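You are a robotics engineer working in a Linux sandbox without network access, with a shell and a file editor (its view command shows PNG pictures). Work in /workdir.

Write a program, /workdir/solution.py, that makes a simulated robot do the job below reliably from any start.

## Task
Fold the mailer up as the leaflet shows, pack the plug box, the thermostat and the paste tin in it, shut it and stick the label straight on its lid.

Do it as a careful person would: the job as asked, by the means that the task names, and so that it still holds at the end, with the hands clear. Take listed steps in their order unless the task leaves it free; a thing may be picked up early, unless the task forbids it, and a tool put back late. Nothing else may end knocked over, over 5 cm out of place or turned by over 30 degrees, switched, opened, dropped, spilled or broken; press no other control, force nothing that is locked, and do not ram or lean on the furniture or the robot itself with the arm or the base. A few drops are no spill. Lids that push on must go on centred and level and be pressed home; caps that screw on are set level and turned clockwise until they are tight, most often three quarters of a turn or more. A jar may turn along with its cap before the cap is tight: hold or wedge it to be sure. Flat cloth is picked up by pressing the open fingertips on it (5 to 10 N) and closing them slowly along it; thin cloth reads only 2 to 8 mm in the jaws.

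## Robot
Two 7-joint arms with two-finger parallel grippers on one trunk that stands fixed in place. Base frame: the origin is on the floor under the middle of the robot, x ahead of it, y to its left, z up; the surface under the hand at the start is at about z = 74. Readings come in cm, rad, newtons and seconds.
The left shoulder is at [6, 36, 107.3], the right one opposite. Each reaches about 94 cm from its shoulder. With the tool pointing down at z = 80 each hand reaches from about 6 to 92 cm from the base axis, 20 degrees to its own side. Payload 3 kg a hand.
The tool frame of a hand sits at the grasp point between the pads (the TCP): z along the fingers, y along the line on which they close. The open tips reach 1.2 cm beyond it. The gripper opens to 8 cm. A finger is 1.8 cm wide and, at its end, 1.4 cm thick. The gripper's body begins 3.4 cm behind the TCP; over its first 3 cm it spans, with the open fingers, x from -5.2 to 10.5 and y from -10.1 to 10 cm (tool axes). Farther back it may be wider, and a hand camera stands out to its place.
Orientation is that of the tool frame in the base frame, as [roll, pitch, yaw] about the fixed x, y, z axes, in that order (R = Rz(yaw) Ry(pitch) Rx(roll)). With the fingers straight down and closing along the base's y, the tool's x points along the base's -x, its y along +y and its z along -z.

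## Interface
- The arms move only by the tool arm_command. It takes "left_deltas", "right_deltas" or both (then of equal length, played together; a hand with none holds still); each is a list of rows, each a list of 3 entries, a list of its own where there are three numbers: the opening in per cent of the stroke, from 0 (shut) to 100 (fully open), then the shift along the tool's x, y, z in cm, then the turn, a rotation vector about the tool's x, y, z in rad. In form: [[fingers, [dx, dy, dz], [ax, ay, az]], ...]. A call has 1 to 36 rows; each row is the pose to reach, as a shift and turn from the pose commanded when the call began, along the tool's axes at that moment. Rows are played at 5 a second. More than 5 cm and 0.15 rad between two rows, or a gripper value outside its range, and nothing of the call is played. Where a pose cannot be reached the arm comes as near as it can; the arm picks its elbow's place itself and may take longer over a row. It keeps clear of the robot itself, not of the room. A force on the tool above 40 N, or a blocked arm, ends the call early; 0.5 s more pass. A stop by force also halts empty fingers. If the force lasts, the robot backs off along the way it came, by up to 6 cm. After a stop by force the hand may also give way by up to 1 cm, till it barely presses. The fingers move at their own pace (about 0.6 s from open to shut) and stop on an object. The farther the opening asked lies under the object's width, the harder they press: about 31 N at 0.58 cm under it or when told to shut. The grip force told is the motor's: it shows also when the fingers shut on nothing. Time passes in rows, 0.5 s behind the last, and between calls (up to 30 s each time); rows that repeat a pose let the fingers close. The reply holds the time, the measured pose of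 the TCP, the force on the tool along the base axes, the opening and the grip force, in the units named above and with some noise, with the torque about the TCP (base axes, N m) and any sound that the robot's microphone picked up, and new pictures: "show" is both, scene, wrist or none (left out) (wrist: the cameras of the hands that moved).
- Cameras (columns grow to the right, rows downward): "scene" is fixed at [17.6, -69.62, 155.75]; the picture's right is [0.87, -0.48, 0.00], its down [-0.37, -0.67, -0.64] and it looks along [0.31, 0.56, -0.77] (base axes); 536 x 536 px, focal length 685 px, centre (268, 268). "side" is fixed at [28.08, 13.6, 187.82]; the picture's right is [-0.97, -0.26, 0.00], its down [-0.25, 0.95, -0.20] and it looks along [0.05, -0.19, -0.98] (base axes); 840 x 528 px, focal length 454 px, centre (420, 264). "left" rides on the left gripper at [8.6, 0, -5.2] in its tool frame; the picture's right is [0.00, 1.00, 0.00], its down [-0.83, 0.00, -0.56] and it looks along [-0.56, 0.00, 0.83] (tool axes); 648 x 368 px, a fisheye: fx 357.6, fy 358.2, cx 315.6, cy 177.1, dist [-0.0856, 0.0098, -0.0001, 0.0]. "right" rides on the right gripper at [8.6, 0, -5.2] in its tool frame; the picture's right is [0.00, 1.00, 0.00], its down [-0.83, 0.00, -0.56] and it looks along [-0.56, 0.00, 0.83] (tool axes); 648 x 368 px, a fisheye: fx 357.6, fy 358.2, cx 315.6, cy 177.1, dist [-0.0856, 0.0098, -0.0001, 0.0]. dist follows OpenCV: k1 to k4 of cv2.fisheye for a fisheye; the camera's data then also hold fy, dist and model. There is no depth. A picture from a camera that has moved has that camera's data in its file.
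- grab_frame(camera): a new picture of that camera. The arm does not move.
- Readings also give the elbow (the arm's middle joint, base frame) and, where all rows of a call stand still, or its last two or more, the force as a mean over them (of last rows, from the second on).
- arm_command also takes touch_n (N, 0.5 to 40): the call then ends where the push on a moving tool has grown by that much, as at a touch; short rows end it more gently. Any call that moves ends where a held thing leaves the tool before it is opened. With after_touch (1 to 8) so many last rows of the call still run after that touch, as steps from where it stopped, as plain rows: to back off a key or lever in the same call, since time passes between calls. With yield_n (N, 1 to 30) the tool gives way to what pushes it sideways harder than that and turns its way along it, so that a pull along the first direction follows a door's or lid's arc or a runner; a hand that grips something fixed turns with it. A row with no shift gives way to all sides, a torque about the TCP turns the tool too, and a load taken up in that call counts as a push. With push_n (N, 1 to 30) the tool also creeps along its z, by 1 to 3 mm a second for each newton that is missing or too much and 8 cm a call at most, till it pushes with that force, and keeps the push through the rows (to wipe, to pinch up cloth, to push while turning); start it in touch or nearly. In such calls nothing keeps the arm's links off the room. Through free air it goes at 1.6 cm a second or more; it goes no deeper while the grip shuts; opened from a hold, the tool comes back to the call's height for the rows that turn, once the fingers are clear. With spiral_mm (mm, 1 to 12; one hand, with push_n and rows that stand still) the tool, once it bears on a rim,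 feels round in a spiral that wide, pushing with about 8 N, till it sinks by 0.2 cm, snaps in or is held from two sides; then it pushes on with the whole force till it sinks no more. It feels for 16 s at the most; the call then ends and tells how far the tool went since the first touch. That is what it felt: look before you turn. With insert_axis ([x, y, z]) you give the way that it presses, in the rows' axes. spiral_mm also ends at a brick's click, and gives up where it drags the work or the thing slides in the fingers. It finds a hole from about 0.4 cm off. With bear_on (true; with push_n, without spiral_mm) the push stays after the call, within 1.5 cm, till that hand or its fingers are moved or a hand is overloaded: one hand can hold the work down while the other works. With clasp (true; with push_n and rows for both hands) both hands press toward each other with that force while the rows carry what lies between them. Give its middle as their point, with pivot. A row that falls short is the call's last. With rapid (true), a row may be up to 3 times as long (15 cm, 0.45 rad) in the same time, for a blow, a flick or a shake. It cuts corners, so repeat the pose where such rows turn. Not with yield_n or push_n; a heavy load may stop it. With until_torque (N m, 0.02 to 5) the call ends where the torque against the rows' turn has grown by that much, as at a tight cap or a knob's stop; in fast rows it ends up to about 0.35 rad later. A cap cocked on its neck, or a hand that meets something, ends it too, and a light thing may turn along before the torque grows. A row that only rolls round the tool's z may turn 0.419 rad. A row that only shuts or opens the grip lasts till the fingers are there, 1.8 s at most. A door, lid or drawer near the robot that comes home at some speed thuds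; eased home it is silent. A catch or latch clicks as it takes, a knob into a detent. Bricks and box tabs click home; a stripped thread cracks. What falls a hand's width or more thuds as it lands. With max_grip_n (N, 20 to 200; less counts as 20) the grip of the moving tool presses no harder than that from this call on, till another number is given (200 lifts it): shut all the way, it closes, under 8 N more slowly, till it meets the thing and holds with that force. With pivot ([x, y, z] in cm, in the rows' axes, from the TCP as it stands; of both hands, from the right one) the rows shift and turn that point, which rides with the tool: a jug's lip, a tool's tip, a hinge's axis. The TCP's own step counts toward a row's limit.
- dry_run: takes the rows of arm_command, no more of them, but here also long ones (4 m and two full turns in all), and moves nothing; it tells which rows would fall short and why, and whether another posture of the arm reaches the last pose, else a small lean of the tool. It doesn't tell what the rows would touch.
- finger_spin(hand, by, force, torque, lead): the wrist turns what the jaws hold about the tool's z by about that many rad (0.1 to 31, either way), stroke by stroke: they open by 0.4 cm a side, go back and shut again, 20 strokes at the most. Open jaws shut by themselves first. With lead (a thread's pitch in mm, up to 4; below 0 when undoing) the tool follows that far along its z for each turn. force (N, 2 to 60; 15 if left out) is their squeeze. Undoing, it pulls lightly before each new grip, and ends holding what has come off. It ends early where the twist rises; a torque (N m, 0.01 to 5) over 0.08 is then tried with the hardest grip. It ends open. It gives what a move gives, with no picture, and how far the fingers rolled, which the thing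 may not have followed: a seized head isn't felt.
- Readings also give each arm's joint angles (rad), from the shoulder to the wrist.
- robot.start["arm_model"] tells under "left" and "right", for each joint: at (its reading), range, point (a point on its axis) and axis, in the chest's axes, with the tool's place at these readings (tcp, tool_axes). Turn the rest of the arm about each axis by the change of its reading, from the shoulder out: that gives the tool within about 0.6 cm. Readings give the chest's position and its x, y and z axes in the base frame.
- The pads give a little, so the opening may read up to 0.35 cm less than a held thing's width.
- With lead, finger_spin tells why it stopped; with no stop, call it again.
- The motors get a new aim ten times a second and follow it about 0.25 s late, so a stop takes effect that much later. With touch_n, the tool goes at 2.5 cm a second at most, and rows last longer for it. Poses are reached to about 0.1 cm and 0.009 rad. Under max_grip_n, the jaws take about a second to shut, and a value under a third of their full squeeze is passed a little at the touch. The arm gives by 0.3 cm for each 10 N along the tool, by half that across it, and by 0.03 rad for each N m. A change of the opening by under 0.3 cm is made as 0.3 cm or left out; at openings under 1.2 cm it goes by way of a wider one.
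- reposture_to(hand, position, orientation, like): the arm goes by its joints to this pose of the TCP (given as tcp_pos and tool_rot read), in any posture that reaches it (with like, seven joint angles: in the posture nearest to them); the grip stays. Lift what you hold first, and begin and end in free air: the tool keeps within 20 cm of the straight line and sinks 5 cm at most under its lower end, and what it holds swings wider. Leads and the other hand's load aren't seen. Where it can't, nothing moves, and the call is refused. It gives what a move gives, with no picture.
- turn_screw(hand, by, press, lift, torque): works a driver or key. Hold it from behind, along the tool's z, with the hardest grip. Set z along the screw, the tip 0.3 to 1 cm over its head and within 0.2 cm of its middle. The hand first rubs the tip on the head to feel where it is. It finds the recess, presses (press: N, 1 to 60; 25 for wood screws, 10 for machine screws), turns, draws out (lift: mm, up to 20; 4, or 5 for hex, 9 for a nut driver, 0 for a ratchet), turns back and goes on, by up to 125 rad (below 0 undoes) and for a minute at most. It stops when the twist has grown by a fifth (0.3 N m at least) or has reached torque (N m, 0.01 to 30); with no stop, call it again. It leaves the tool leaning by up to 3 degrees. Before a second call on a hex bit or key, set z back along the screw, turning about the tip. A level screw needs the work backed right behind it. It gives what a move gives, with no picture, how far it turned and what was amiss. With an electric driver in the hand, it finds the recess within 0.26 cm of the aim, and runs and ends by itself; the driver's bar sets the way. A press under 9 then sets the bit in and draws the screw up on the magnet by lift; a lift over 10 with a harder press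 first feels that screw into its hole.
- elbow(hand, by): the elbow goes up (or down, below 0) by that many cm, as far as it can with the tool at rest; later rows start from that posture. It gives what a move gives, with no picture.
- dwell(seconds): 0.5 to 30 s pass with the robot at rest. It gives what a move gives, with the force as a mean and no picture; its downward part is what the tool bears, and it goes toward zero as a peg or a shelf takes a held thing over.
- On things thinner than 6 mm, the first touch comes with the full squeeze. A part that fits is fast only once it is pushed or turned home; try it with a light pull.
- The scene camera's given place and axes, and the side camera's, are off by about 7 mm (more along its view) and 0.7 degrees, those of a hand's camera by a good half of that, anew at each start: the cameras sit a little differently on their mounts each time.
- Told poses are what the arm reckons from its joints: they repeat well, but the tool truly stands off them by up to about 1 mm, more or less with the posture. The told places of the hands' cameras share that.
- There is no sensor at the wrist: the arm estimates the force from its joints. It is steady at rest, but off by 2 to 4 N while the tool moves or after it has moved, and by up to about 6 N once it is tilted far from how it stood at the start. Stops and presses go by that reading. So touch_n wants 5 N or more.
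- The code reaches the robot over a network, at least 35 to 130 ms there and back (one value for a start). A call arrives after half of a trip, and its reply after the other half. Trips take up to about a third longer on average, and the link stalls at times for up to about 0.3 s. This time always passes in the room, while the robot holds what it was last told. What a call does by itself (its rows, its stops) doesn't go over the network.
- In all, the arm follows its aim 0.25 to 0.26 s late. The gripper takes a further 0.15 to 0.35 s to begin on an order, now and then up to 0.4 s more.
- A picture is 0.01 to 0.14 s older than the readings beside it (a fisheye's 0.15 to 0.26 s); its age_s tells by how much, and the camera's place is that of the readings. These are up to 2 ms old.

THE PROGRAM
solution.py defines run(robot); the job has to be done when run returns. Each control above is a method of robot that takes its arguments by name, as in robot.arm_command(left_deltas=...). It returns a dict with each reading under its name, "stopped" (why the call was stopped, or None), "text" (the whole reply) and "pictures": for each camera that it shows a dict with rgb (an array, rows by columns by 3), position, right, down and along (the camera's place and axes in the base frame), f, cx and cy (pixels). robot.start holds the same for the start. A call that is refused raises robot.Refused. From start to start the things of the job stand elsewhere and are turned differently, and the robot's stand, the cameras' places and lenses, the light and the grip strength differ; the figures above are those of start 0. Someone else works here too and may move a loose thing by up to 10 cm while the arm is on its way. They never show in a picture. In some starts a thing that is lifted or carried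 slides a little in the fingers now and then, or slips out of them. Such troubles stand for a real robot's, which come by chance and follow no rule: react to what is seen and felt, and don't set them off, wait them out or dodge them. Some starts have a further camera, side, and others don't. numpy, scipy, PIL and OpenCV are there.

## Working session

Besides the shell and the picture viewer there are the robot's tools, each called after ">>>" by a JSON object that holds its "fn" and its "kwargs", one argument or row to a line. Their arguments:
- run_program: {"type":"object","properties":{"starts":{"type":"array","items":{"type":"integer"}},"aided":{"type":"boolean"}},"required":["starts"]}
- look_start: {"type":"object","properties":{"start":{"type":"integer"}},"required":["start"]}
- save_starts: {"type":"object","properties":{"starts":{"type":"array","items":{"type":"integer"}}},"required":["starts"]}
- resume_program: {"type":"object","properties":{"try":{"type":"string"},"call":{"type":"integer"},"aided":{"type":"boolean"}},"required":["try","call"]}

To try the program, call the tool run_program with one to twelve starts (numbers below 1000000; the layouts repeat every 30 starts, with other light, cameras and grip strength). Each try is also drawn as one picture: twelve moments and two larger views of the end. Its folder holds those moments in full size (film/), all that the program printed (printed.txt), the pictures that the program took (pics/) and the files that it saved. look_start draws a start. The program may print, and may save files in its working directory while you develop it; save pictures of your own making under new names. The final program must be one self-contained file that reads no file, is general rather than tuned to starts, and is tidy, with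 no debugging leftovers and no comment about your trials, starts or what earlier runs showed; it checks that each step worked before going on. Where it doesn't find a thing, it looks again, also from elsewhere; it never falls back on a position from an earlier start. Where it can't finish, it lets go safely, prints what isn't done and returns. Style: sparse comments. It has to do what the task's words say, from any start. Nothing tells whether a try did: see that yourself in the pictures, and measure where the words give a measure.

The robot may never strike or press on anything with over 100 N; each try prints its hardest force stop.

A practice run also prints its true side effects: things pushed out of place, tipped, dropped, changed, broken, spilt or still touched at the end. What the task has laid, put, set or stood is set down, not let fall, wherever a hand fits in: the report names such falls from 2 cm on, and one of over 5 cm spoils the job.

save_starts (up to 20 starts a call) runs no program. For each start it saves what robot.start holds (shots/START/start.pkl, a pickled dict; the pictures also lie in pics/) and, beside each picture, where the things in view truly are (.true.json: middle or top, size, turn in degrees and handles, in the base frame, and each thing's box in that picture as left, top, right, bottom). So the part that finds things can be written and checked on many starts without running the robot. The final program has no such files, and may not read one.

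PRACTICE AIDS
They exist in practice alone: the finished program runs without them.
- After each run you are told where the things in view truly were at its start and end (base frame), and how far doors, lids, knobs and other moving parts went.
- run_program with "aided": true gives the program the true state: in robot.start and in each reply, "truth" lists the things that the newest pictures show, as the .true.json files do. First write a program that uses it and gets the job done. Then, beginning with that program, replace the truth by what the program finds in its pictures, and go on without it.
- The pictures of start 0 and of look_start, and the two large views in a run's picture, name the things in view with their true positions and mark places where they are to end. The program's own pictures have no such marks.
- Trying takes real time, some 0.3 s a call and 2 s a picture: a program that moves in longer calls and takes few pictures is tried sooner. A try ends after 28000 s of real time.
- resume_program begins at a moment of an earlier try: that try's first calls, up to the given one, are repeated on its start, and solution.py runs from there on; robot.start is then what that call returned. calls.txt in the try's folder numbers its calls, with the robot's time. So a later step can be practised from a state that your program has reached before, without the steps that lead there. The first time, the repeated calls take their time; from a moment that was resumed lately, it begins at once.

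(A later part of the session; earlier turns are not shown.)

```bash
cd /workdir && cat src/a_core.py src/d_plan.py
```

```text
"""Folds a roll-end mailer, packs it, shuts it and labels it. Lengths in cm, fold angles in degrees."""
import re
from collections import namedtuple
from contextlib import suppress
from itertools import product

import cv2
import numpy as np
from scipy.spatial import cKDTree
from scipy.spatial.transform import Rotation

TABLE = 74.0
TIP, HEEL = 1.22, -0.55
HANDS = ('left', 'right')
OTHER = {'left': 'right', 'right': 'left'}
SIDE = {'left': -1, 'right': 1}
EX, EY, EZ = np.eye(3)


class Failed(Exception):
    pass


# ---------------------------------------------------------------- geometry

def vec(*a):
    return np.array(a, float)


def unit(v):
    return np.asarray(v, float) / np.linalg.norm(v)


def sin(deg):
    return np.sin(np.radians(deg))


def cos(deg):
    return np.cos(np.radians(deg))


def wrap(deg, period=360):
    return (deg + period / 2) % period - period / 2


def span(a, b, step):
    return np.linspace(a, b, max(1, int(np.ceil(abs(b - a) / step))) + 1)


def rotvec(T):
    return cv2.Rodrigues(T[:3, :3].copy())[0].ravel()


def shift(*p):
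    T = np.eye(4)
    T[:3, 3] = np.hstack(p)
    return T


def turn(axis, deg, about=(0, 0, 0)):
    T = np.eye(4)
    T[:3, :3] = cv2.Rodrigues(unit(axis) * np.radians(deg))[0]
    T[:3, 3] = about - T[:3, :3] @ about
    return T


def inv(T):
    out = np.eye(4)
    out[:3, :3] = T[:3, :3].T
    out[:3, 3] = -T[:3, :3].T @ T[:3, 3]
    return out


def apply(T, points):
    return np.asarray(points, float) @ T[:3, :3].T + T[:3, 3]


def on_table(x, y, yaw):
    return shift(x, y, TABLE) @ turn(EZ, yaw)


def yaw_of(T):
    return np.degrees(np.arctan2(T[1, 0], T[0, 0]))


def tool(point, z, x, at=(0, 0, 0)):
    """The tool pose with these z and x axes that puts its own point `at` on `point`."""
    z = unit(z)
    x = unit(x - z * np.dot(x, z))
    T = np.eye(4)
    T[:3, :3] = np.column_stack([x, np.cross(z, x), z])
    T[:3, 3] = point - T[:3, :3] @ at
    return T


def between(A, B, step=4.0, angle=8.0):
    """Poses on the straight way from A (left out) to B."""
    r, d = rotvec(inv(A) @ B), B[:3, 3] - A[:3, 3]
    n = max(1, int(np.ceil(max(np.linalg.norm(d) / step, np.degrees(np.linalg.norm(r)) / angle) - 1e-6)))
    out = []
    for k in range(1, n + 1):
        T = shift(d * k / n) @ A
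        T[:3, :3] = A[:3, :3] @ cv2.Rodrigues(r * k / n)[0]
        out.append(T)
    return out


def dense(start, poses, step=4.0, angle=7.5):
    out = [start]
    for T in poses:
        out += between(out[-1], T, step, angle)
    return out[1:]


def mirrored(T, s):
    """A tool pose for the mailer's right side (s = 1) or its mirror image on the left (s = -1)."""
    return np.diag([s, 1, 1, 1.0]) @ T @ np.diag([1, s, 1, 1.0])


# ---------------------------------------------------------------- the mailer
# Its frame: origin on the table under the floor's middle, x along the walls with the ears, y toward the lid.

CARD = 0.3
HALF_X, HALF_Y, WALL, LID, TUCK = 9.33, 6.15, 6.5, 11.98, 5.87


def _panels():
    def both(half):
        return half + [(-x, y) for x, y in half[::-1]]

    ear = [(9, 6.5), (14.7, 6.7), (14.7, 10.9), (12.2, 12.25), (9, 12.4)]
    wing = [(8.22, 13), (9.7, 13.4), (11.2, 14.5), (12.6, 16.1), (13.8, 18.15), (13.8, 22.05), (8.22, 24.02)]
    table = {
        'floor': (None, (0, 0), EX, both([(HALF_X, -HALF_Y), (HALF_X, HALF_Y)])),
        'front': ('floor', (0, -HALF_Y), -EX, both([(9, -12.65), (9, -HALF_Y)])),
        'back': ('floor', (0, HALF_Y), EX, both([(9, HALF_Y), (9, 12.65)])),
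        'lid': ('back', (0, 12.65), EX, both([(8.22, 12.65), (8.22, 24.63)])),
        'tuck': ('lid', (0, 24.63), EX, both([(7.72, 24.63), (7.7, 28.7), (7.15, 29.95), (5.8, 30.6)])),
    }
    for side, s in SIDE.items():
        for name, parent, x, outline in (
                ('front ear', 'front', 9, [(x, -y) for x, y in ear]),
                ('back ear', 'back', 9, ear),
                ('wing', 'lid', 8.22, wing),
                ('outer', 'floor', HALF_X, [(HALF_X, -6.2), (15.83, -6.2), (15.83, 6.2), (HALF_X, 6.2)]),
                ('top', side + ' outer', 15.83, [(15.83, -5.9), (16.52, -5.8), (16.52, 5.8), (15.83, 5.9)]),
                ('inner', side + ' top', 16.52, [(16.52, -5.8), (22.95, -5.5), (22.95, 5.5), (16.52, 5.8)])):
            table[f'{side} {name}'] = (parent, (s * x, 0), -s * EY, [(s * x, y) for x, y in outline])
    return {name: (parent, vec(*hinge, CARD / 2), axis, np.array([(x, y, CARD / 2) for x, y in outline]))
            for name, (parent, hinge, axis, outline) in table.items()}


PANELS = _panels()


def panel_frames(folds):
    """For each panel the motion that takes it from the flat blank to its folded place."""
    frames = {None: np.eye(4)}
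    for name, (parent, hinge, axis, _) in PANELS.items():
        frames[name] = frames[parent] @ turn(axis, folds.get(name, 0), hinge)
    del frames[None]
    return frames


# ---------------------------------------------------------------- the arms

class Arm:
    """Kinematics of one arm, to tell beforehand which ways it can go."""

    def __init__(self, start, hand):
        model = start['arm_model'][hand]
        chest = shift(start['chest position'])
        chest[:3, :3] = np.array(start['chest axes']).T
        self.q0 = np.array(model['at'])
        self.low, self.high = np.array(model['range']).T
        points, axes = apply(chest, model['point']), np.array([chest[:3, :3] @ unit(a) for a in model['axis']])
        self.lines = np.stack([points, axes], -1)
        self.twists = np.array([(turn(a, 90, p) - turn(a, -90, p)) / 2 for p, a in zip(points, axes)])
        self.tool0 = chest @ shift(model['tcp'])
        self.tool0[:3, :3] = chest[:3, :3] @ np.array(model['tool_axes']).T
        self.side = SIDE[hand]

    def forward(self, q):
        """The tool's pose, and a point on each joint's axis and its direction."""
        angles = (q - self.q0)[:, None, None]
        frames = np.eye(4) + np.sin(angles) * self.twists + (1 - np.cos(angles)) * (self.twists @ self.twists)
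        for i in range(1, 7):
            frames[i] = frames[i - 1] @ frames[i]
        points, axes = (frames[:, :3, :3] @ self.lines).T
        return frames[6] @ self.tool0, points.T + frames[:, :3, 3], axes.T

    def jacobian(self, q):
        T, points, axes = self.forward(q)
        return T, np.vstack([np.cross(axes, T[:3, 3] - points).T / 30, axes.T])

    def solve(self, goal, q):
        """The joint angles that reach the goal with the least change from q, or None."""
        low, high = self.low + 0.05, self.high - 0.05
        for _ in range(20):
            T, J = self.jacobian(q)
            error = np.r_[(goal[:3, 3] - T[:3, 3]) / 30, rotvec(goal @ inv(T))]
            if np.abs(error).max() < 0.002:
                return q
            free = np.ones(7)
            for _ in range(2):
                step = (J * free).T @ np.linalg.solve(J * free @ J.T + 1e-3 * np.eye(6), error)
                free = free * ~((q + step < low) | (q + step > high))
            q = np.clip(q + step * min(1, 0.3 / (np.abs(step).max() + 1e-9)), low, high)
        return None

    def swivel(self, q):
        """How far the elbow is swung outward from its highest place."""
        shoulder, _, _, elbow, wrist, _, _ = self.forward(q)[1]
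        line = unit(wrist - shoulder)
        left = unit(np.cross(EZ, line))
        return np.degrees(np.arctan2(-self.side * left @ (elbow - shoulder), np.cross(line, left) @ (elbow - shoulder)))

    def margin(self, postures):
        """How far these postures keep from the joints' limits, and from where the arm's way cannot be foreseen."""
        q = np.array(postures)
        singular = np.hypot(q[:, [1, 5]], np.cos(q[:, [2, 4]]))
        return min((q - self.low).min(), (self.high - q).min(), singular.min() - 0.2)

    def swing(self, q, steps):
        """The postures through which the elbow swings by so many steps, either way, with the tool at rest; or None."""
        out, goal, ahead = [q], self.forward(q)[0], np.eye(7)[2] * steps
        for _ in range(abs(steps)):
            null = np.linalg.svd(self.jacobian(q)[1])[2][-1]
            ahead = 0.3 * null * np.sign(null @ ahead)
            q = self.solve(goal, q + ahead)
            if q is None or np.linalg.norm(q - out[-1] - ahead) > 0.1:
                return None
            out.append(q)
        return out[1:]

    def courses(self, q, T, parts):
        """Ways through parts (poses, swings that may follow them), each as all its postures and those of each swing."""
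        if not parts:
            yield [], []
            return
        poses, choices = parts[0]
        passed = self.follow(dense(T, poses, 8, 15), q)
        for steps in choices if passed else ():
            swung = self.swing(passed[-1], steps)
            if swung is not None:
                for postures, swings in self.courses((passed + swung)[-1], poses[-1], parts[1:]):
                    yield passed + swung + postures, [swung] + swings

    def follow(self, poses, q):
        """Joint angles along a dense way, or None."""
        out = []
        for T in poses:
            q = self.solve(T, q)
            if q is None:
                return None
            out.append(q)
        return out

    def balls(self, q):
        """Spheres (x, y, z, r) round the arm, from the shoulder to the flange."""
        T, points, axes = self.forward(q)
        elbow, wrist, cover = points[3], points[4], axes[5] * self.side * np.sign(self.lines[5, 1, 1])
        ahead = unit(np.sign(axes[4] @ (wrist - elbow)) * axes[4])
        out = [(*points[1], 10.5), (*(elbow + points[1]) / 2, 8), (*elbow, 8.5)]
        out += [(*(wrist - ahead * d), 6.2) for d in (0, 20, 26, 32, 38)]
        out += [(*(wrist - ahead * d + cover * c), 5) for d, c in ((0, 7.5), (7, 8), (14, 6.5), (20, 4))]
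        out += [(*(T[:3, 3] - d * T[:3, 2]), 5) for d in (13, 17, 21, 25)]
        return np.array(out)


def hand_boxes(opening):
    """Boxes (low corner, high corner) round the gripper in its tool frame; the fingers come first."""
    g = opening / 25
    fingers = [((-0.9, g, HEEL), (0.9, g + 1.45, TIP)), ((-1.05, g, -1.5), (1.05, g + 2.05, HEEL)),
               ((-1.05, g, -3.4), (1.05, g + 2.65, -1.5))]
    fingers += [((a[0], -b[1], a[2]), (b[0], -a[1], b[2])) for a, b in fingers]
    return np.array(fingers + [((-2, -10.2, -5), (2, 10.2, -3.4)), ((-3.1, -10.2, -10.4), (3.1, 10.2, -5)),
                               ((-5.2, -1.5, -9), (-2, 1.5, -5.3)), ((7, -1.4, -7.6), (10.5, 1.4, -4)),
                               ((3, -0.7, -9.6), (7.5, 0.7, -6.6))])


def box_points(boxes, gap):
    out = []
    for low, high in boxes:
        grid = np.stack(np.meshgrid(*[span(a, b, gap) for a, b in zip(low, high)]), -1).reshape(-1, 3)
        out.append(grid[((grid == low) | (grid == high)).any(1)])
    return np.vstack(out)


HAND_BOXES = np.array([*hand_boxes(100), ((-4.2, -4.2, -29), (4.2, 4.2, -10.4))])
HAND = box_points(HAND_BOXES, 2)
BALL = np.array([unit(p) for p in box_points([((-1, -1, -1), (1, 1, 1))], 1)])


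def box_distance(points, boxes):
    """Signed distance of each point from the nearest box."""
    d = np.maximum(boxes[:, 0].T[..., None] - points.T[:, None], points.T[:, None] - boxes[:, 1].T[..., None]).copy()
    return (np.sqrt((np.maximum(d, 0) ** 2).sum(0)) + np.minimum(d.max(0), 0)).min(0)


def leaning(azimuth, lean, spin):
    """The tool's turn when it leans toward that azimuth; at spin 0 its camera is on top."""
    d = vec(cos(azimuth), sin(azimuth), 0)
    return tool(vec(0, 0, 0), -d * sin(lean) - EZ * cos(lean), -d * cos(lean) + EZ * sin(lean)) @ turn(EZ, spin)


def outer_face(name, gap=0.25):
    outline = PANELS[name][3][:, :2].astype(np.float32)
    grid = np.stack(np.meshgrid(*map(span, outline.min(0), outline.max(0), (gap, gap))), -1).reshape(-1, 2)
    return np.array([(x, y, 0) for x, y in grid if cv2.pointPolygonTest(outline, (float(x), float(y)), True) > -0.01])


FACES = {name: outer_face(name) for name in PANELS}


def against(R, name, point, folds):
    """The tool, turned by R, with its shut fingers just touching a panel's outer face, their tip over that point."""
    F = panel_frames(folds)[name]
    face, fingers = apply(F, FACES[name]), hand_boxes(0)[:6]
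    T = shift(apply(F, (*point, -7))) @ R @ shift(0, 0, -TIP)
    for _ in range(16):
        T = shift(F[:3, 2] * box_distance(apply(inv(T), face), fingers).min()) @ T
    return T


# ---------------------------------------------------------------- tool poses, for the mailer's right side

def pinch(hand, x=7.4, lean=10):
    """The tool pose that holds the flat front wall by its edge, in the mailer's frame."""
    return mirrored(tool(vec(x, -HALF_Y - 5.9, CARD / 2), vec(-sin(lean), cos(lean), 0), EX), SIDE[hand])


def front_at(angle):
    return turn(-EX, angle, PANELS['front'][1])


def presser(x, y, azimuth):
    """Fingertips on the flat card, the hand leaning over toward its camera."""
    d = vec(cos(azimuth), sin(azimuth), 0)
    return tool(vec(x, y, CARD), -d * sin(20) - EZ * cos(20), d, at=(0.9, 0, TIP))


def fork(x, y, z, lean, opening, finger=1):
    """Fingers side by side along x, leaning outward, with the end of the outer (1) or inner (-1) pad at that point."""
    return tool(vec(x, y, z), vec(-sin(lean), 0, -cos(lean)), -EY, at=(0, -finger * opening / 25, TIP)), opening


def scoop(hinge, length, y, angle, lean, opening, swing=0, lap=1.3):
    """The fork with its outer pad under the edge of a panel that stands at this angle."""
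    edge = vec(hinge, y, CARD / 2) + length * vec(cos(angle), 0, sin(angle)) + CARD / 2 * vec(sin(angle), 0, -cos(angle))
    along = max(angle, 90 - lean)
    tip = edge - lap * vec(cos(along), 0, sin(along))
    return turn(EZ, swing, tip) @ fork(*tip, lean, opening)[0], opening


def side_scoop(angle, y=0):
    return scoop(HALF_X, 13.57, y, angle, np.interp(angle, (60, 88), (40, 30)), np.interp(angle, (60, 88), (100, 55)))


def ear_scoop(angle):
    return scoop(9, 5.7, 9.4, angle, np.interp(angle, (50, 139), (40, 20)), np.interp(angle, (50, 110), (100, 40)),
                 np.interp(angle, (30, 80), (12, 0)))


def curl(outer, top, inner, lean, opening, reach):
    """The fork with its inner fingertip on the inner wall, `reach` from the crease, while the flap is folded that far."""
    F = panel_frames({'right outer': outer, 'right top': top, 'right inner': inner})['right inner']
    pad = apply(F, (16.52 + reach, -1, 0))
    pad -= F[:3, 2] * max(0, -1.45 * vec(cos(lean), 0, -sin(lean)) @ F[:3, 2])
    return fork(*pad, lean, opening, -1)


CURL = [(40, 3, 3, 40, 0, 3.4), (70, 5, 5, 35, 0, 3.4), (91, 20, 8, 32, 30, 3.4), (91, 55, 10, 28, 80, 3.5),
        (91, 85, 12, 24, 85, 3.8), (91, 92, 25, 18, 72, 4.1), (91, 95, 42, 10, 58, 4.3), (91, 92, 62, 3, 40, 4.1),
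        (91, 85, 85, 0, 28, 4.0)]


def astride_side(x, z, opening, lean=0):
    return tool(vec(x, -1, z), vec(-sin(lean), 0, -cos(lean)), -EY), opening


def back_ear_pinch(angle):
    """The tool on the back ear while the back wall stands at this angle."""
    F = panel_frames({'back': angle, 'right back ear': np.interp(angle, (40, 70), (82, 92))})['right back ear']
    lean, normal = np.interp(angle, (0, 45), (5, -13)), F[:3, 2]
    z = vec(0, -sin(lean), -cos(lean))
    z -= normal * (z @ normal)
    return tool(apply(F, (13.0, 11.0, CARD / 2)), z, np.cross(normal, z)), 0


def lid_part(name, lid=0, wing=0, tuck=0):
    return panel_frames({'back': 89, 'lid': lid, 'right wing': wing, 'tuck': tuck})[name]


def with_pad(R, side, corner, point, opening):
    """The tool, turned by R, with a corner at the end of one pad (the one toward `side`) at that point."""
    at = (corner, np.sign(R[:3, 1] @ side) * opening / 25, TIP)
    return tool(point, R[:3, 2], R[:3, 0], at=at), opening


def wing_pinch(angle):
    return lid_part('right wing', wing=angle) @ tool(vec(12.4, 21.3, CARD / 2), vec(-sin(20), -cos(20), 0), EX), 0


def wing_push(angle):
    point = apply(lid_part('right wing', wing=angle), (np.interp(angle, (100, 135), (11.1, 12.8)), 20.5, 0))
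    return with_pad(wing_pinch(np.interp(angle, (100, 135), (100, 92)))[0], EX, -0.9, point, 70)


def tuck_pinch(lid, tuck):
    return lid_part('tuck', lid, tuck=tuck) @ tool(vec(4.5, 28.3, CARD / 2), vec(-sin(10), -cos(10), 0), EX), 0


def tuck_press(lid, tuck):
    """The tuck flap's edge in the corner between the palm and the front finger."""
    R = turn(EX, np.clip(lid + tuck - 90, 0, 15)) @ tool(vec(0, 0, 0), -EZ, EX)
    return tool(apply(lid_part('tuck', lid, tuck=tuck), (4.5, 30.5, 0)), R[:3, 2], EX, at=(0, 4.1, -3.4)), 100


def on_lid(lid, behind):
    return apply(lid_part('lid', lid), (2.5, 24.63 - behind, 0))


def lid_back(lid, behind):
    """The open fork with its rear fingertip on the lid, that far behind the tuck flap's crease."""
    return with_pad(turn(EX, -19) @ tool(vec(0, 0, 0), -EZ, EX), EY, 0, on_lid(lid, behind), 100)


def lid_front(lid, tuck, behind, ahead):
    """The fork astride that crease, with one fingertip on the lid and one on the tuck flap."""
    across = on_lid(lid, behind) - apply(lid_part('tuck', lid, tuck=tuck), (2.5, 24.63 + ahead, 0))
    R = tool(vec(0, 0, 0), np.cross(across, EX), EX)
    return with_pad(R, EY, 0, on_lid(lid, behind), min(100, 12.5 * np.linalg.norm(across)))


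TUCK_IN = [(45, 62, 5, 3.9), (49, 90, 5.2, 3.9), (55, 113, 5.4, 3.9), (61, 114, 5.9, 3.8), (71, 103, 6.8, 3.3)]


def through(pose, keys, parts=5):
    keys = np.array(keys, float)
    return [pose(*(np.interp(t, range(len(keys)), k) for k in keys.T)) for t in span(0, len(keys) - 1, 1 / parts)]


def label_fork(tab, slope, roll, opening=0):
    """In the label's frame: the fork with its near pad, at this slope, under the edge of the tab at this angle."""
    z = vec(0, cos(slope), -sin(slope))
    R = tool(vec(0, 0, 0), z, EX) @ turn(EY, -roll)
    edge = vec(0, -0.15 - LABEL_PART * (0.5 + cos(tab)), LABEL_PART * sin(tab))
    return tool(edge + 0.2 * z, R[:3, 2], R[:3, 0], at=(0, opening / 25, (TIP + HEEL) / 2)), opening


def label_ways(hand, feeder, lid, slope, roll):
    """A hand's ways to get under the tab, scoop it up, peel the label off, lay it on the lid and leave it."""
    def held(offsets, tab=70):
        return [(shift(0, *offset) @ label_fork(tab, tab, roll)[0], 0) for offset in offsets]

    scoop_tab = [label_fork(a, slope, roll, np.interp(a, (20, slope), (slope + 35, 18))) for a in span(0, slope, 3)]
    start, opening = scoop_tab[0]
    under = [(shift(0, y, z) @ start, opening) for y, z in ((-1.5, 3), (-1.5, -2.3 * cos(slope)), (0, -2.3 * cos(slope)))]
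    peel = held([(1.5, 3)], slope + 5) + held([(4, 12)])
    lay = held([(5.5, 12), (5.5, 6.3), (3.2, 5.4), (1.2, 3), (0.3, 1.2), (0, 0.1)])
    leave = [(T, 25) for T, _ in held([(-1.5, 1), (-3.5, 6), (8, 14)])]
    return LabelWays(*([(frame @ mirrored(T, SIDE[hand]), opening) for T, opening in way]
                       for frame, way in zip((feeder, feeder, feeder, lid, lid), (under, scoop_tab, peel, lay, leave))))


LabelWays = namedtuple('LabelWays', 'under scoop peel lay leave')
LABEL_GRIPS = (50, 20), (50, 40), (56, 50), (62, 55)
LABEL_PART, LABEL_PLACE = 3.8, shift(2, 0.3, WALL + CARD)

# The height and the width at which an item is gripped, the hand's lean, and where the hand lets it go in the mailer.
Item = namedtuple('Item', 'height width lean place')
ITEMS = {'plug box': Item(2.2, 4.5, 0, vec(-3.2, 0.3, 3.65)), 'paste tin': Item(2.9, 4.85, 10, vec(3, 2, 4.3)),
         'thermostat': Item(3.05, 5.1, 0, vec(1.5, -2.85, 3.6))}


# ---------------------------------------------------------------- making room

FREE_DEPTH, OVERHANG = 46, 3.5
MIDDLE = vec(0, 6.5, 0)
FEEDER_TOP = 7.5
FEEDER = np.array([((-6, -3.3, -FEEDER_TOP), (6, 8.5, 0)), ((-4.2, -5.9, -1), (4.2, 0, 0.2))])
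BLANK = np.vstack([outer_face(name, 1.5) for name in PANELS])


def blank_at(x, y, yaw):
    return on_table(x, y, yaw) @ shift(-MIDDLE)


def blank_place(box):
    return np.r_[apply(box, MIDDLE)[:2], yaw_of(box)]


def blank_way(first, last, step, angle):
    count = max(np.linalg.norm((last - first)[:2]) / step, abs(last[2] - first[2]) / angle)
    return np.linspace(first, last, int(count) + 2)[1:]


def gap_to_feeder(label, points):
    return box_distance(apply(inv(label), points), FEEDER).min()


def swept_beside(box, hand):
    """Points of the room that a hand takes up while it gets under the flaps on its side."""
    poses = [shift(3, 0, 0) @ side_scoop(9.5, y)[0] for y in (-1, 0)] + [shift(3, 0, 0) @ ear_scoop(23)[0], side_scoop(30)[0]]
    return np.vstack([apply(box @ mirrored(T, SIDE[hand]), HAND) for T in poses])


def footprint(name, place, fingers=False):
    """Circles (x, y, r) that cover an item and, if asked, the open fingers beside it."""
    circles = [(0, y, 2.6) for y in ((-3.2, 0, 3.2) if name == 'plug box' else (0,))] + [(x, 0, 1.2) for x in (-4.8, 4.8)] * fingers
    return np.array([(*apply(place, (x, y, 0))[:2], r) for x, y, r in circles])


def work_place(near, label):
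    """Where the mailer is folded: square to the robot, with room for the right hand beside the feeder."""
    x = min(near + 15, max(52, near + 10))
    for y in range(7, 31):
        box = on_table(x, y, -90)
        if gap_to_feeder(label, np.vstack([swept_beside(box, 'right'), apply(box, BLANK)])) > 2:
            return box
    raise Failed('no room to fold the mailer')


def drag_plan(box, near, y, label):
    """Places (x, y, yaw) by way of which the blank gets its front wall over the table's edge without hitting anything."""
    first = blank_place(box)
    turned = wrap(-90 - first[2])
    margin = min(1.5, gap_to_feeder(label, apply(box, BLANK)) - 0.2)
    depth = max(near + FREE_DEPTH, apply(box, BLANK)[:, 0].max() + 0.2)
    x = near + HALF_Y + WALL - OVERHANG + MIDDLE[1]
    plans = []
    for aside in range(0, 20, 2):
        for swing in (turned, turned - 360 * np.sign(turned)):
            last = vec(x, y + aside, first[2] + swing)
            clear = np.r_[x + 1, last[1], first[2]]
            for stops in ([], [clear], [np.r_[first[0], first[1] + 6, first[2]], clear]):
                plans.append((aside + abs(swing) / 12 + 2 * len(stops), [first] + stops + [last]))
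    for _, stops in sorted(plans, key=lambda plan: plan[0]):
        legs = list(zip(stops, stops[1:]))
        swept = np.vstack([apply(blank_at(*p), BLANK) for leg in legs for p in blank_way(*leg, 2, 5)])
        if swept[:, 0].max() < depth and gap_to_feeder(label, swept) > margin:
            return [p for leg in legs for p in blank_way(*leg, 24, 45)], swept
    raise Failed('no room to turn the blank')


def drag_holds(first, last, label):
    """Choices of where both hands press on the blank, in its frame, to drag it from one place to another."""
    across = turn(EZ, -(first[2] + last[2]) / 2)[:3, 1]
    along = np.cross(across, EZ)
    ring = 1.8 * np.array([vec(cos(a), sin(a), 0) for a in range(0, 360, 45)])
    for a, b in sorted(((a, b) for a in range(-2, 14) for b in range(-8, 9, 2)), key=lambda ab: np.hypot(*ab)):
        points = {h: MIDDLE + (a - 12.2 * SIDE[h]) * across + b * along for h in HANDS}
        holds = {h: tool(points[h], -EZ, -SIDE[h] * across, at=(0, 0, TIP)) for h in HANDS}
        on_card = all(np.linalg.norm(BLANK - p, axis=1).min() < 1 for h in HANDS for p in points[h] + ring)
        if on_card and all(gap_to_feeder(label, apply(blank_at(*p) @ holds['right'], HAND)) > 1.5
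                           for p in np.linspace(first, last, 6)):
            yield holds
```

```bash
cd /workdir && cat src/c_eye.py
```

```text
# ---------------------------------------------------------------- seeing

CAMERA = tool(vec(8.6, 0, -5.2), vec(-0.56, 0, 0.83), EY)


def viewpoint(target, azimuth, tilt, distance):
    """The tool pose from which its camera looks down on the target, tilted that far toward the azimuth."""
    d = vec(cos(azimuth), sin(azimuth), 0)
    along = -d * sin(tilt) - EZ * cos(tilt)
    return tool(target - distance * along, along, np.cross(-d, along)) @ inv(CAMERA)


def nudge(x):
    T = shift(x[:3])
    T[:3, :3] = cv2.Rodrigues(np.radians(x[3:]))[0]
    return T


def ramp(values, low, high):
    return np.clip((values - low) / (high - low), 0, 1)


def slab(outline, low, high):
    return np.vstack([np.c_[outline[:, :2], np.full(len(outline), z)] for z in (low, high)])


SLABS = {name: slab(panel[3], 0, CARD) for name, panel in PANELS.items()}


def mailer_solids(box, folds):
    return [apply(box @ F, SLABS[name]) for name, F in panel_frames(folds).items()]


class Camera:
    """What is learnt of a hand's camera: how it sits on its mount, and the colour it gives the table."""

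    def __init__(self):
        self.mount, self.table = np.eye(4), None


class View:
    """A picture from a hand's camera. `blocks` are convex solids that may hide what lies behind them."""

    def __init__(self, picture, camera, blocks):
        self.lens, self.camera, self.blocks = picture, camera, blocks
        self.told = shift(picture['position'])
        self.told[:3, :3] = np.column_stack([picture[axis] for axis in ('right', 'down', 'along')])
        self.log = np.log(cv2.GaussianBlur(np.float32(picture['rgb']), (0, 0), 0.8) + 8)
        clear = np.float32((picture['rgb'].max(2) > 1) & ~self.covered(blocks))
        self.clear = cv2.erode(clear, np.ones((9, 9), np.uint8), borderValue=0)

    def covered(self, solids):
        """The pixels that these convex solids take up."""
        mask = np.zeros(self.log.shape[:2], np.uint8)
        for near in map(self.local, solids):
            if near[:, 2].max() > 1:
                corners = near[cv2.convexHull(self.flat(near), returnPoints=False)[:, 0]]
                corners[:, 2] = np.maximum(corners[:, 2], 1)
                rim = np.linspace(corners, np.roll(corners, -1, 0), 8, axis=1).reshape(-1, 3)
                cv2.fillPoly(mask, [np.int32(np.round(self.pixels(rim)))], 1)
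        return mask > 0

    def local(self, points):
        return apply(inv(self.told @ self.camera.mount), points)

    @staticmethod
    def flat(local):
        return np.float32(local[:, :2] / np.maximum(local[:, 2:], 1))

    def pixels(self, local):
        c, r = self.lens, np.hypot(local[..., 0], local[..., 1]) + 1e-9
        t = np.minimum(np.arctan2(r, local[..., 2]), 1.5)
        scale = t * np.polyval([*c['dist'][::-1], 1], t * t) / r
        return np.stack([c['cx'] + c['f'] * scale * local[..., 0], c['cy'] + c['fy'] * scale * local[..., 1]], -1) - 0.5

    def project(self, points):
        return self.pixels(self.local(points))

    @staticmethod
    def sample(image, pixels):
        return cv2.remap(image, np.float32(pixels), None, cv2.INTER_LINEAR)

    def plan(self, image, grid):
        """The image at these points of the room, and which of them it shows."""
        pixels = self.project(grid)
        return self.sample(image, pixels), self.sample(self.clear, pixels) > 0.99

    def tint(self):
        """Log colours against those of the table."""
        return self.log - self.camera.table

    def card(self):
        red, green, blue = cv2.split(self.tint())
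        return ramp(red - blue, 0.05, 0.4) * ramp(red - green, 0, 0.06)

    def hues(self):
        red, green, blue = cv2.split(self.tint())
        return {'red': ramp(red - green - np.maximum(green - blue, 0), 0.08, 0.25), 'steel': ramp(blue - red, 0, 0.1),
                'yellow': ramp(2 * green - red - blue, 0.12, 0.32), 'dark': ramp(-green, 0.2, 0.7), 'card': self.card()}

    def outline(self, solids, gap=0.5):
        """Points on the silhouette of convex solids, each as two of their corners and a share of the way between."""
        flat = self.flat(self.local(np.vstack(solids)))
        first = np.cumsum([0] + [len(s) for s in solids])
        hulls = [a + cv2.convexHull(flat[a:b], returnPoints=False)[:, 0] for a, b in zip(first, first[1:])]
        i, j = np.hstack(hulls), np.hstack([np.roll(h, -1) for h in hulls])
        count = np.int32(np.linalg.norm(flat[j] - flat[i], axis=1) * 30 / gap + 0.5)
        share = np.hstack([(np.arange(n) + 0.5) / n for n in count if n])
        i, j = np.repeat(i, count), np.repeat(j, count)
        along = flat[j] - flat[i]
        outward = along[:, ::-1] * (1, -1) / np.linalg.norm(along, axis=1)[:, None]
        free = np.ones(len(i), bool)
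        for reach in (0.003, 0.015):
            probe = flat[i] + share[:, None] * along + reach * outward
            for h in hulls:
                side, offset = np.roll(flat[h], -1, 0) - flat[h], probe[:, None] - flat[h]
                free &= (side[:, 0] * offset[..., 1] - side[:, 1] * offset[..., 0]).min(1) < 0
        return i[free], j[free], share[free, None]

    def edges(self, image, solids, reach):
        """Where the image steps down near the solids' silhouette: the points, their normals and the steps' places."""
        i, j, share = self.outline(solids)
        corners = np.vstack(solids)
        points = corners[i] + share * (corners[j] - corners[i])
        pixels = self.project(points)
        along = self.project(points + 0.01 * (corners[j] - corners[i])) - pixels
        along /= np.linalg.norm(along, axis=1)[:, None] + 1e-12
        normal = along[:, ::-1] * (1, -1)
        offsets = np.arange(-reach - 4, reach + 5)
        lines = pixels[:, None] + offsets[:, None] * normal[:, None]
        profile = np.mean([self.sample(image, lines + k * along[:, None]) for k in (-2, 0, 2)], 0)
        seen = self.sample(self.clear, lines).min(1) > 0.99
        windows = np.lib.stride_tricks.sliding_window_view(profile, 9, axis=1)
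        steps = windows @ vec(1, 1, 1, 1, 0, -1, -1, -1, -1) / 4
        best = (steps - 0.2 * np.abs(offsets[4:-4]) / reach).argmax(1)
        window = windows[np.arange(len(best)), best]
        high, low = window[:, :2].mean(1), window[:, -2:].mean(1)
        fine = ramp(window, low[:, None], np.maximum(high, low + 0.1)[:, None]).sum(1) - 4.5
        found = seen & (high - low > 0.4)
        place = (pixels * normal).sum(1) + offsets[4 + best] + fine
        return (i[found], j[found], share[found], normal[found], place[found]), seen.sum()


def fit(views, images, model, start, spread, reaches=(14, 8, 4, 3)):
    """Fits the numbers of a model, which gives convex solids, to its edges in the views.

    Returns them, their standard errors and the share of the silhouette that was found in its place."""
    x = start = np.array(start, float)
    for reach in reaches:
        solids = model(x)
        marks, seen = zip(*(view.edges(image, solids, reach) for view, image in zip(views, images)))

        def misses(x):
            corners = np.vstack(model(x))
            return np.hstack([(view.project(corners[i] + share * (corners[j] - corners[i])) * normal).sum(1) - place
                              for view, (i, j, share, normal, place) in zip(views, marks)])

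        for _ in range(3):
            miss = misses(x)
            J = np.column_stack([misses(x + 0.01 * step) - miss for step in np.eye(len(x))]) / 0.01
            for _ in range(4):
                weight = 0.2 / (1 + (miss / (0.3 * reach)) ** 2)
                H = J.T @ (J * weight[:, None]) + np.diag(np.power(spread, -2.0))
                step = -np.linalg.solve(H, J.T @ (weight * miss) + (x - start) / np.square(spread))
                x, miss = x + step, miss + J @ step
    return x, np.sqrt(np.diag(np.linalg.inv(H))), (np.abs(misses(x)) < 2).sum() / max(1, sum(seen))


def table_grid(low, high, z, pitch):
    xs, ys = np.meshgrid(np.arange(low[0], high[0], pitch), np.arange(low[1], high[1], pitch), indexing='ij')
    return np.stack([xs, ys, np.full_like(xs, TABLE + z)], -1)


def mosaic(views, images, grid):
    """The mean of what the views show at these points, and how many of them show each."""
    plans = [view.plan(image, grid) for view, image in zip(views, images)]
    count = np.sum([seen for _, seen in plans], 0)
    total = np.sum([(plan.T * seen.T).T for plan, seen in plans], 0)
    return np.float32((total.T / np.maximum(count, 1).T).T), count


def stencil(polygons, yaw, radius, pitch):
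    n = int(radius / pitch)
    out = np.zeros((2 * n + 1, 2 * n + 1), np.uint8)
    for polygon in polygons:
        points = apply(turn(EZ, yaw), polygon)[:, 1::-1] / pitch + n
        cv2.fillConvexPoly(out, np.int32(np.round(points * 16)), 1, shift=4)
    return np.float32(out)


def best_match(layers, stencils, yaws, grid):
    """The score and the pose at which the stencils, a function of the yaw, best match these layers of a plan."""
    best = -np.inf, None
    for yaw in yaws:
        score = sum(cv2.matchTemplate(layer, pattern, cv2.TM_CCORR) for layer, pattern in zip(layers, stencils(yaw)))
        k = np.unravel_index(score.argmax(), score.shape) + (np.array(grid.shape[:2]) - score.shape) // 2
        if score.max() > best[0]:
            best = score.max(), on_table(*grid[k[0], k[1], :2], yaw)
    return best


def learn_table_colour(view):
    """The table is the commonest colour where the things lie, once the brown card is left out."""
    plan, seen = view.plan(view.log, table_grid((47, -45), (75, 52), 0, 0.5))
    colours = plan[seen]
    colours = colours[colours[:, 1] > np.median(colours[:, 1]) - 0.4]
    warmth = colours[:, 0] - colours[:, 2]
    view.camera.table = np.median(colours[np.abs(warmth - np.percentile(warmth, 25)) < 0.06], 0)


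def spot_blank(views):
    """The flat blank's pose, roughly, wherever it lies."""
    grid = table_grid((-5, -65), (115, 85), CARD, 0.5)
    card, count = mosaic(views, [view.card() for view in views], grid)
    middle = vec(0, 8, 0)

    def stencils(yaw):
        inside = stencil([panel[3] - middle for panel in PANELS.values()], yaw, 30, 0.5)
        return [(2 * inside - cv2.dilate(inside, np.ones((11, 11)))) / inside.sum()]

    _, pose = best_match([np.float32((2 * card - 1) * (count > 0))], stencils, range(0, 360, 4), grid)
    return pose @ shift(-middle)


def disc(radius):
    return np.array([(radius * cos(a), radius * sin(a), 0) for a in range(0, 360, 10)])


def oblong(left, right, near, far):
    return np.array([(left, near, 0), (right, near, 0), (right, far, 0), (left, far, 0)])


# For each thing the height of its top and its patches there: a hue, an area and its surround, and their weights.
LOOKS = {
    'plug box': (1.8, [('red', oblong(-2.25, 0.25, -5.25, 5.25), oblong(-3, 1, -6, 6), 0.7, -0.7),
                       ('steel', oblong(0.25, 2.25, -5.25, 5.25), oblong(-0.5, 3, -6, 6), 0.4, -0.4)]),
    'paste tin': (2.4, [('yellow', disc(2.45), disc(3.2), 1, -1)]),
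    'thermostat': (2.45, [('yellow', disc(1.8), disc(2.7), 2, -4), ('steel', disc(2.6), disc(3.2), 0.4, -0.4)]),
    'label': (7.5, [('dark', oblong(-3.8, 3.8, -1.5, 5.9), oblong(-5, 5, -1.5, 7.1), -1, 1)]),
    'stuck label': (6.8, [('card', oblong(-3.8, 3.8, -5.7, 5.7), oblong(-5, 5, -5.7, 5.7), -1, 1)]),
}
ROUND = 'paste tin', 'thermostat'


def spot(name, view, low, high):
    """The score and the pose of the best match for a thing within this part of the table."""
    height, patches = LOOKS[name]
    hues = view.hues()
    yaws = [-90] if name in ROUND else range(0, 360, 5)

    def stencils(yaw):
        for _, area, surround, weight, counterweight in patches:
            inner = stencil([area], yaw, 9, pitch)
            outer = stencil([surround], yaw, 9, pitch) - inner
            yield inner * (weight / inner.sum()) + outer * (counterweight / outer.sum())

    for pitch in (0.25, 0.07):
        grid = table_grid(np.subtract(low, 9), np.add(high, 9), height, pitch)
        layers = [np.multiply(*view.plan(hues[hue], grid)) for hue, *_ in patches]
        score, pose = best_match(layers, stencils, yaws, grid)
        low, high = pose[:2, 3] - 0.8, pose[:2, 3] + 0.8
        yaws = yaw_of(pose) + np.arange(-4, 4.1, 0.5) if len(yaws) > 1 else yaws
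    if name == 'plug box' and yaw_of(pose) > 0:
        pose = pose @ turn(EZ, 180)
    return score, pose


def spot_fallen(view, low, high, known):
    """The pose of the largest patch that is neither table nor card nor one of the known solids, or None."""
    hues, grid = view.hues(), table_grid(low, high, 0, 0.2)
    strange = np.max([hues[hue] for hue in ('red', 'yellow', 'steel')], 0) * ~view.covered(known)
    patches = np.uint8(np.multiply(*view.plan(strange, grid)) > 0.4)
    for operation, size in ((cv2.MORPH_CLOSE, 5), (cv2.MORPH_OPEN, 7)):
        patches = cv2.morphologyEx(patches, operation, np.ones((size, size), np.uint8))
    outlines = [np.float32(grid[c[:, 0, 1], c[:, 0, 0], :2])
                for c in cv2.findContours(patches, cv2.RETR_EXTERNAL, cv2.CHAIN_APPROX_NONE)[0]]
    outlines = [outline for outline in outlines if 5 < cv2.contourArea(outline) < 75]
    if not outlines:
        return None
    middle, (a, b), yaw = cv2.minAreaRect(max(outlines, key=cv2.contourArea))
    eye = view.told[:3, 3]
    middle += (eye[:2] - middle) * 1.8 / (eye[2] - TABLE)
    return on_table(*middle, wrap(yaw + 90 * (a > b) + 90, 180) - 90)


def calibrate(views, box):
    """Finds the flat blank's pose together with the way that the cameras sit on their mounts."""
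    cameras = list(dict.fromkeys(view.camera for view in views))

    def model(x):
        for camera, numbers in zip(cameras, x[3:].reshape(-1, 6)):
            camera.mount = nudge(numbers)
        return mailer_solids(on_table(*x[:3]), {})

    start = np.r_[box[:2, 3], yaw_of(box), np.zeros(6 * len(cameras))]
    spread = np.r_[3, 3, 10, np.full(6 * len(cameras), 0.4)]
    x, _, share = fit(views, [view.card() for view in views], model, start, spread, (20, 12, 6, 3, 3))
    return on_table(*x[:3]), share


def track(view, box, folds):
    """The share of the mailer's outline that is seen near this pose and these folds, and its pose there."""
    names = list(folds)

    def model(x):
        return mailer_solids(on_table(*x[:3]), dict(zip(names, x[3:])))

    start = np.r_[box[:2, 3], yaw_of(box), list(folds.values())]
    x, _, share = fit([view], [view.card()], model, start, np.r_[1, 1, 3, np.full(len(names), 4)])
    return share, on_table(*x[:3])


def coverage(view):
    """A score for a pose and folds of the mailer: how well its silhouette covers the card in the picture."""
    card = (2 * view.card() - 1) * view.clear
    return lambda box, folds: card[view.covered(mailer_solids(box, folds))].sum()


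def spot_mailer(view, box, folds):
    """The mailer's pose, roughly, after it has been shifted from where it stood."""
    score = coverage(view)
    for step, reach, angles in ((4, 3, [0]), (2, 1, (-20, -10, 0, 10, 20)), (1, 1, (-4, 0, 4)), (0.6, 1, (-2, 0, 2))):
        moves = product(range(-reach, reach + 1), range(-reach, reach + 1), angles)
        box = max([box @ shift(step * x, step * y, 0) @ turn(EZ, a) for x, y, a in moves], key=lambda B: score(B, folds))
    return box


def fold_seen(view, box, folds, name):
    """The angle of one panel that best agrees with the picture; the expected one where the picture cannot tell."""
    score = coverage(view)
    return max(range(-30, 101, 2), key=lambda angle: score(box, {**folds, name: angle}) - 3 * abs(angle - folds[name]))


def table_edges(views):
    """The x of the table's near edge and the y of its left one, by its dark rim."""
    grid = table_grid((20, -45), (70, 85), 0, 0.2)
    light, count = mosaic(views, [view.tint()[..., 1] for view in views], grid)
    light = np.ma.array(light, mask=count == 0)
    ahead = np.ma.median(light[:, :480], 1).filled(-9)
    rim = np.minimum(ahead[:-12], ahead[12:]) - np.where(ahead > -9, ahead, 9)[6:-6]
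    near = 6 + rim[:160].argmax()
    across = np.ma.median(light[near + 15:near + 90], 0).filled(-9)
    left = 440 + np.argmax(across[440:] < across[430:-10] - 0.4)
    return grid[near, 0, 0] - 0.5, grid[0, left, 1] + 0.8
```

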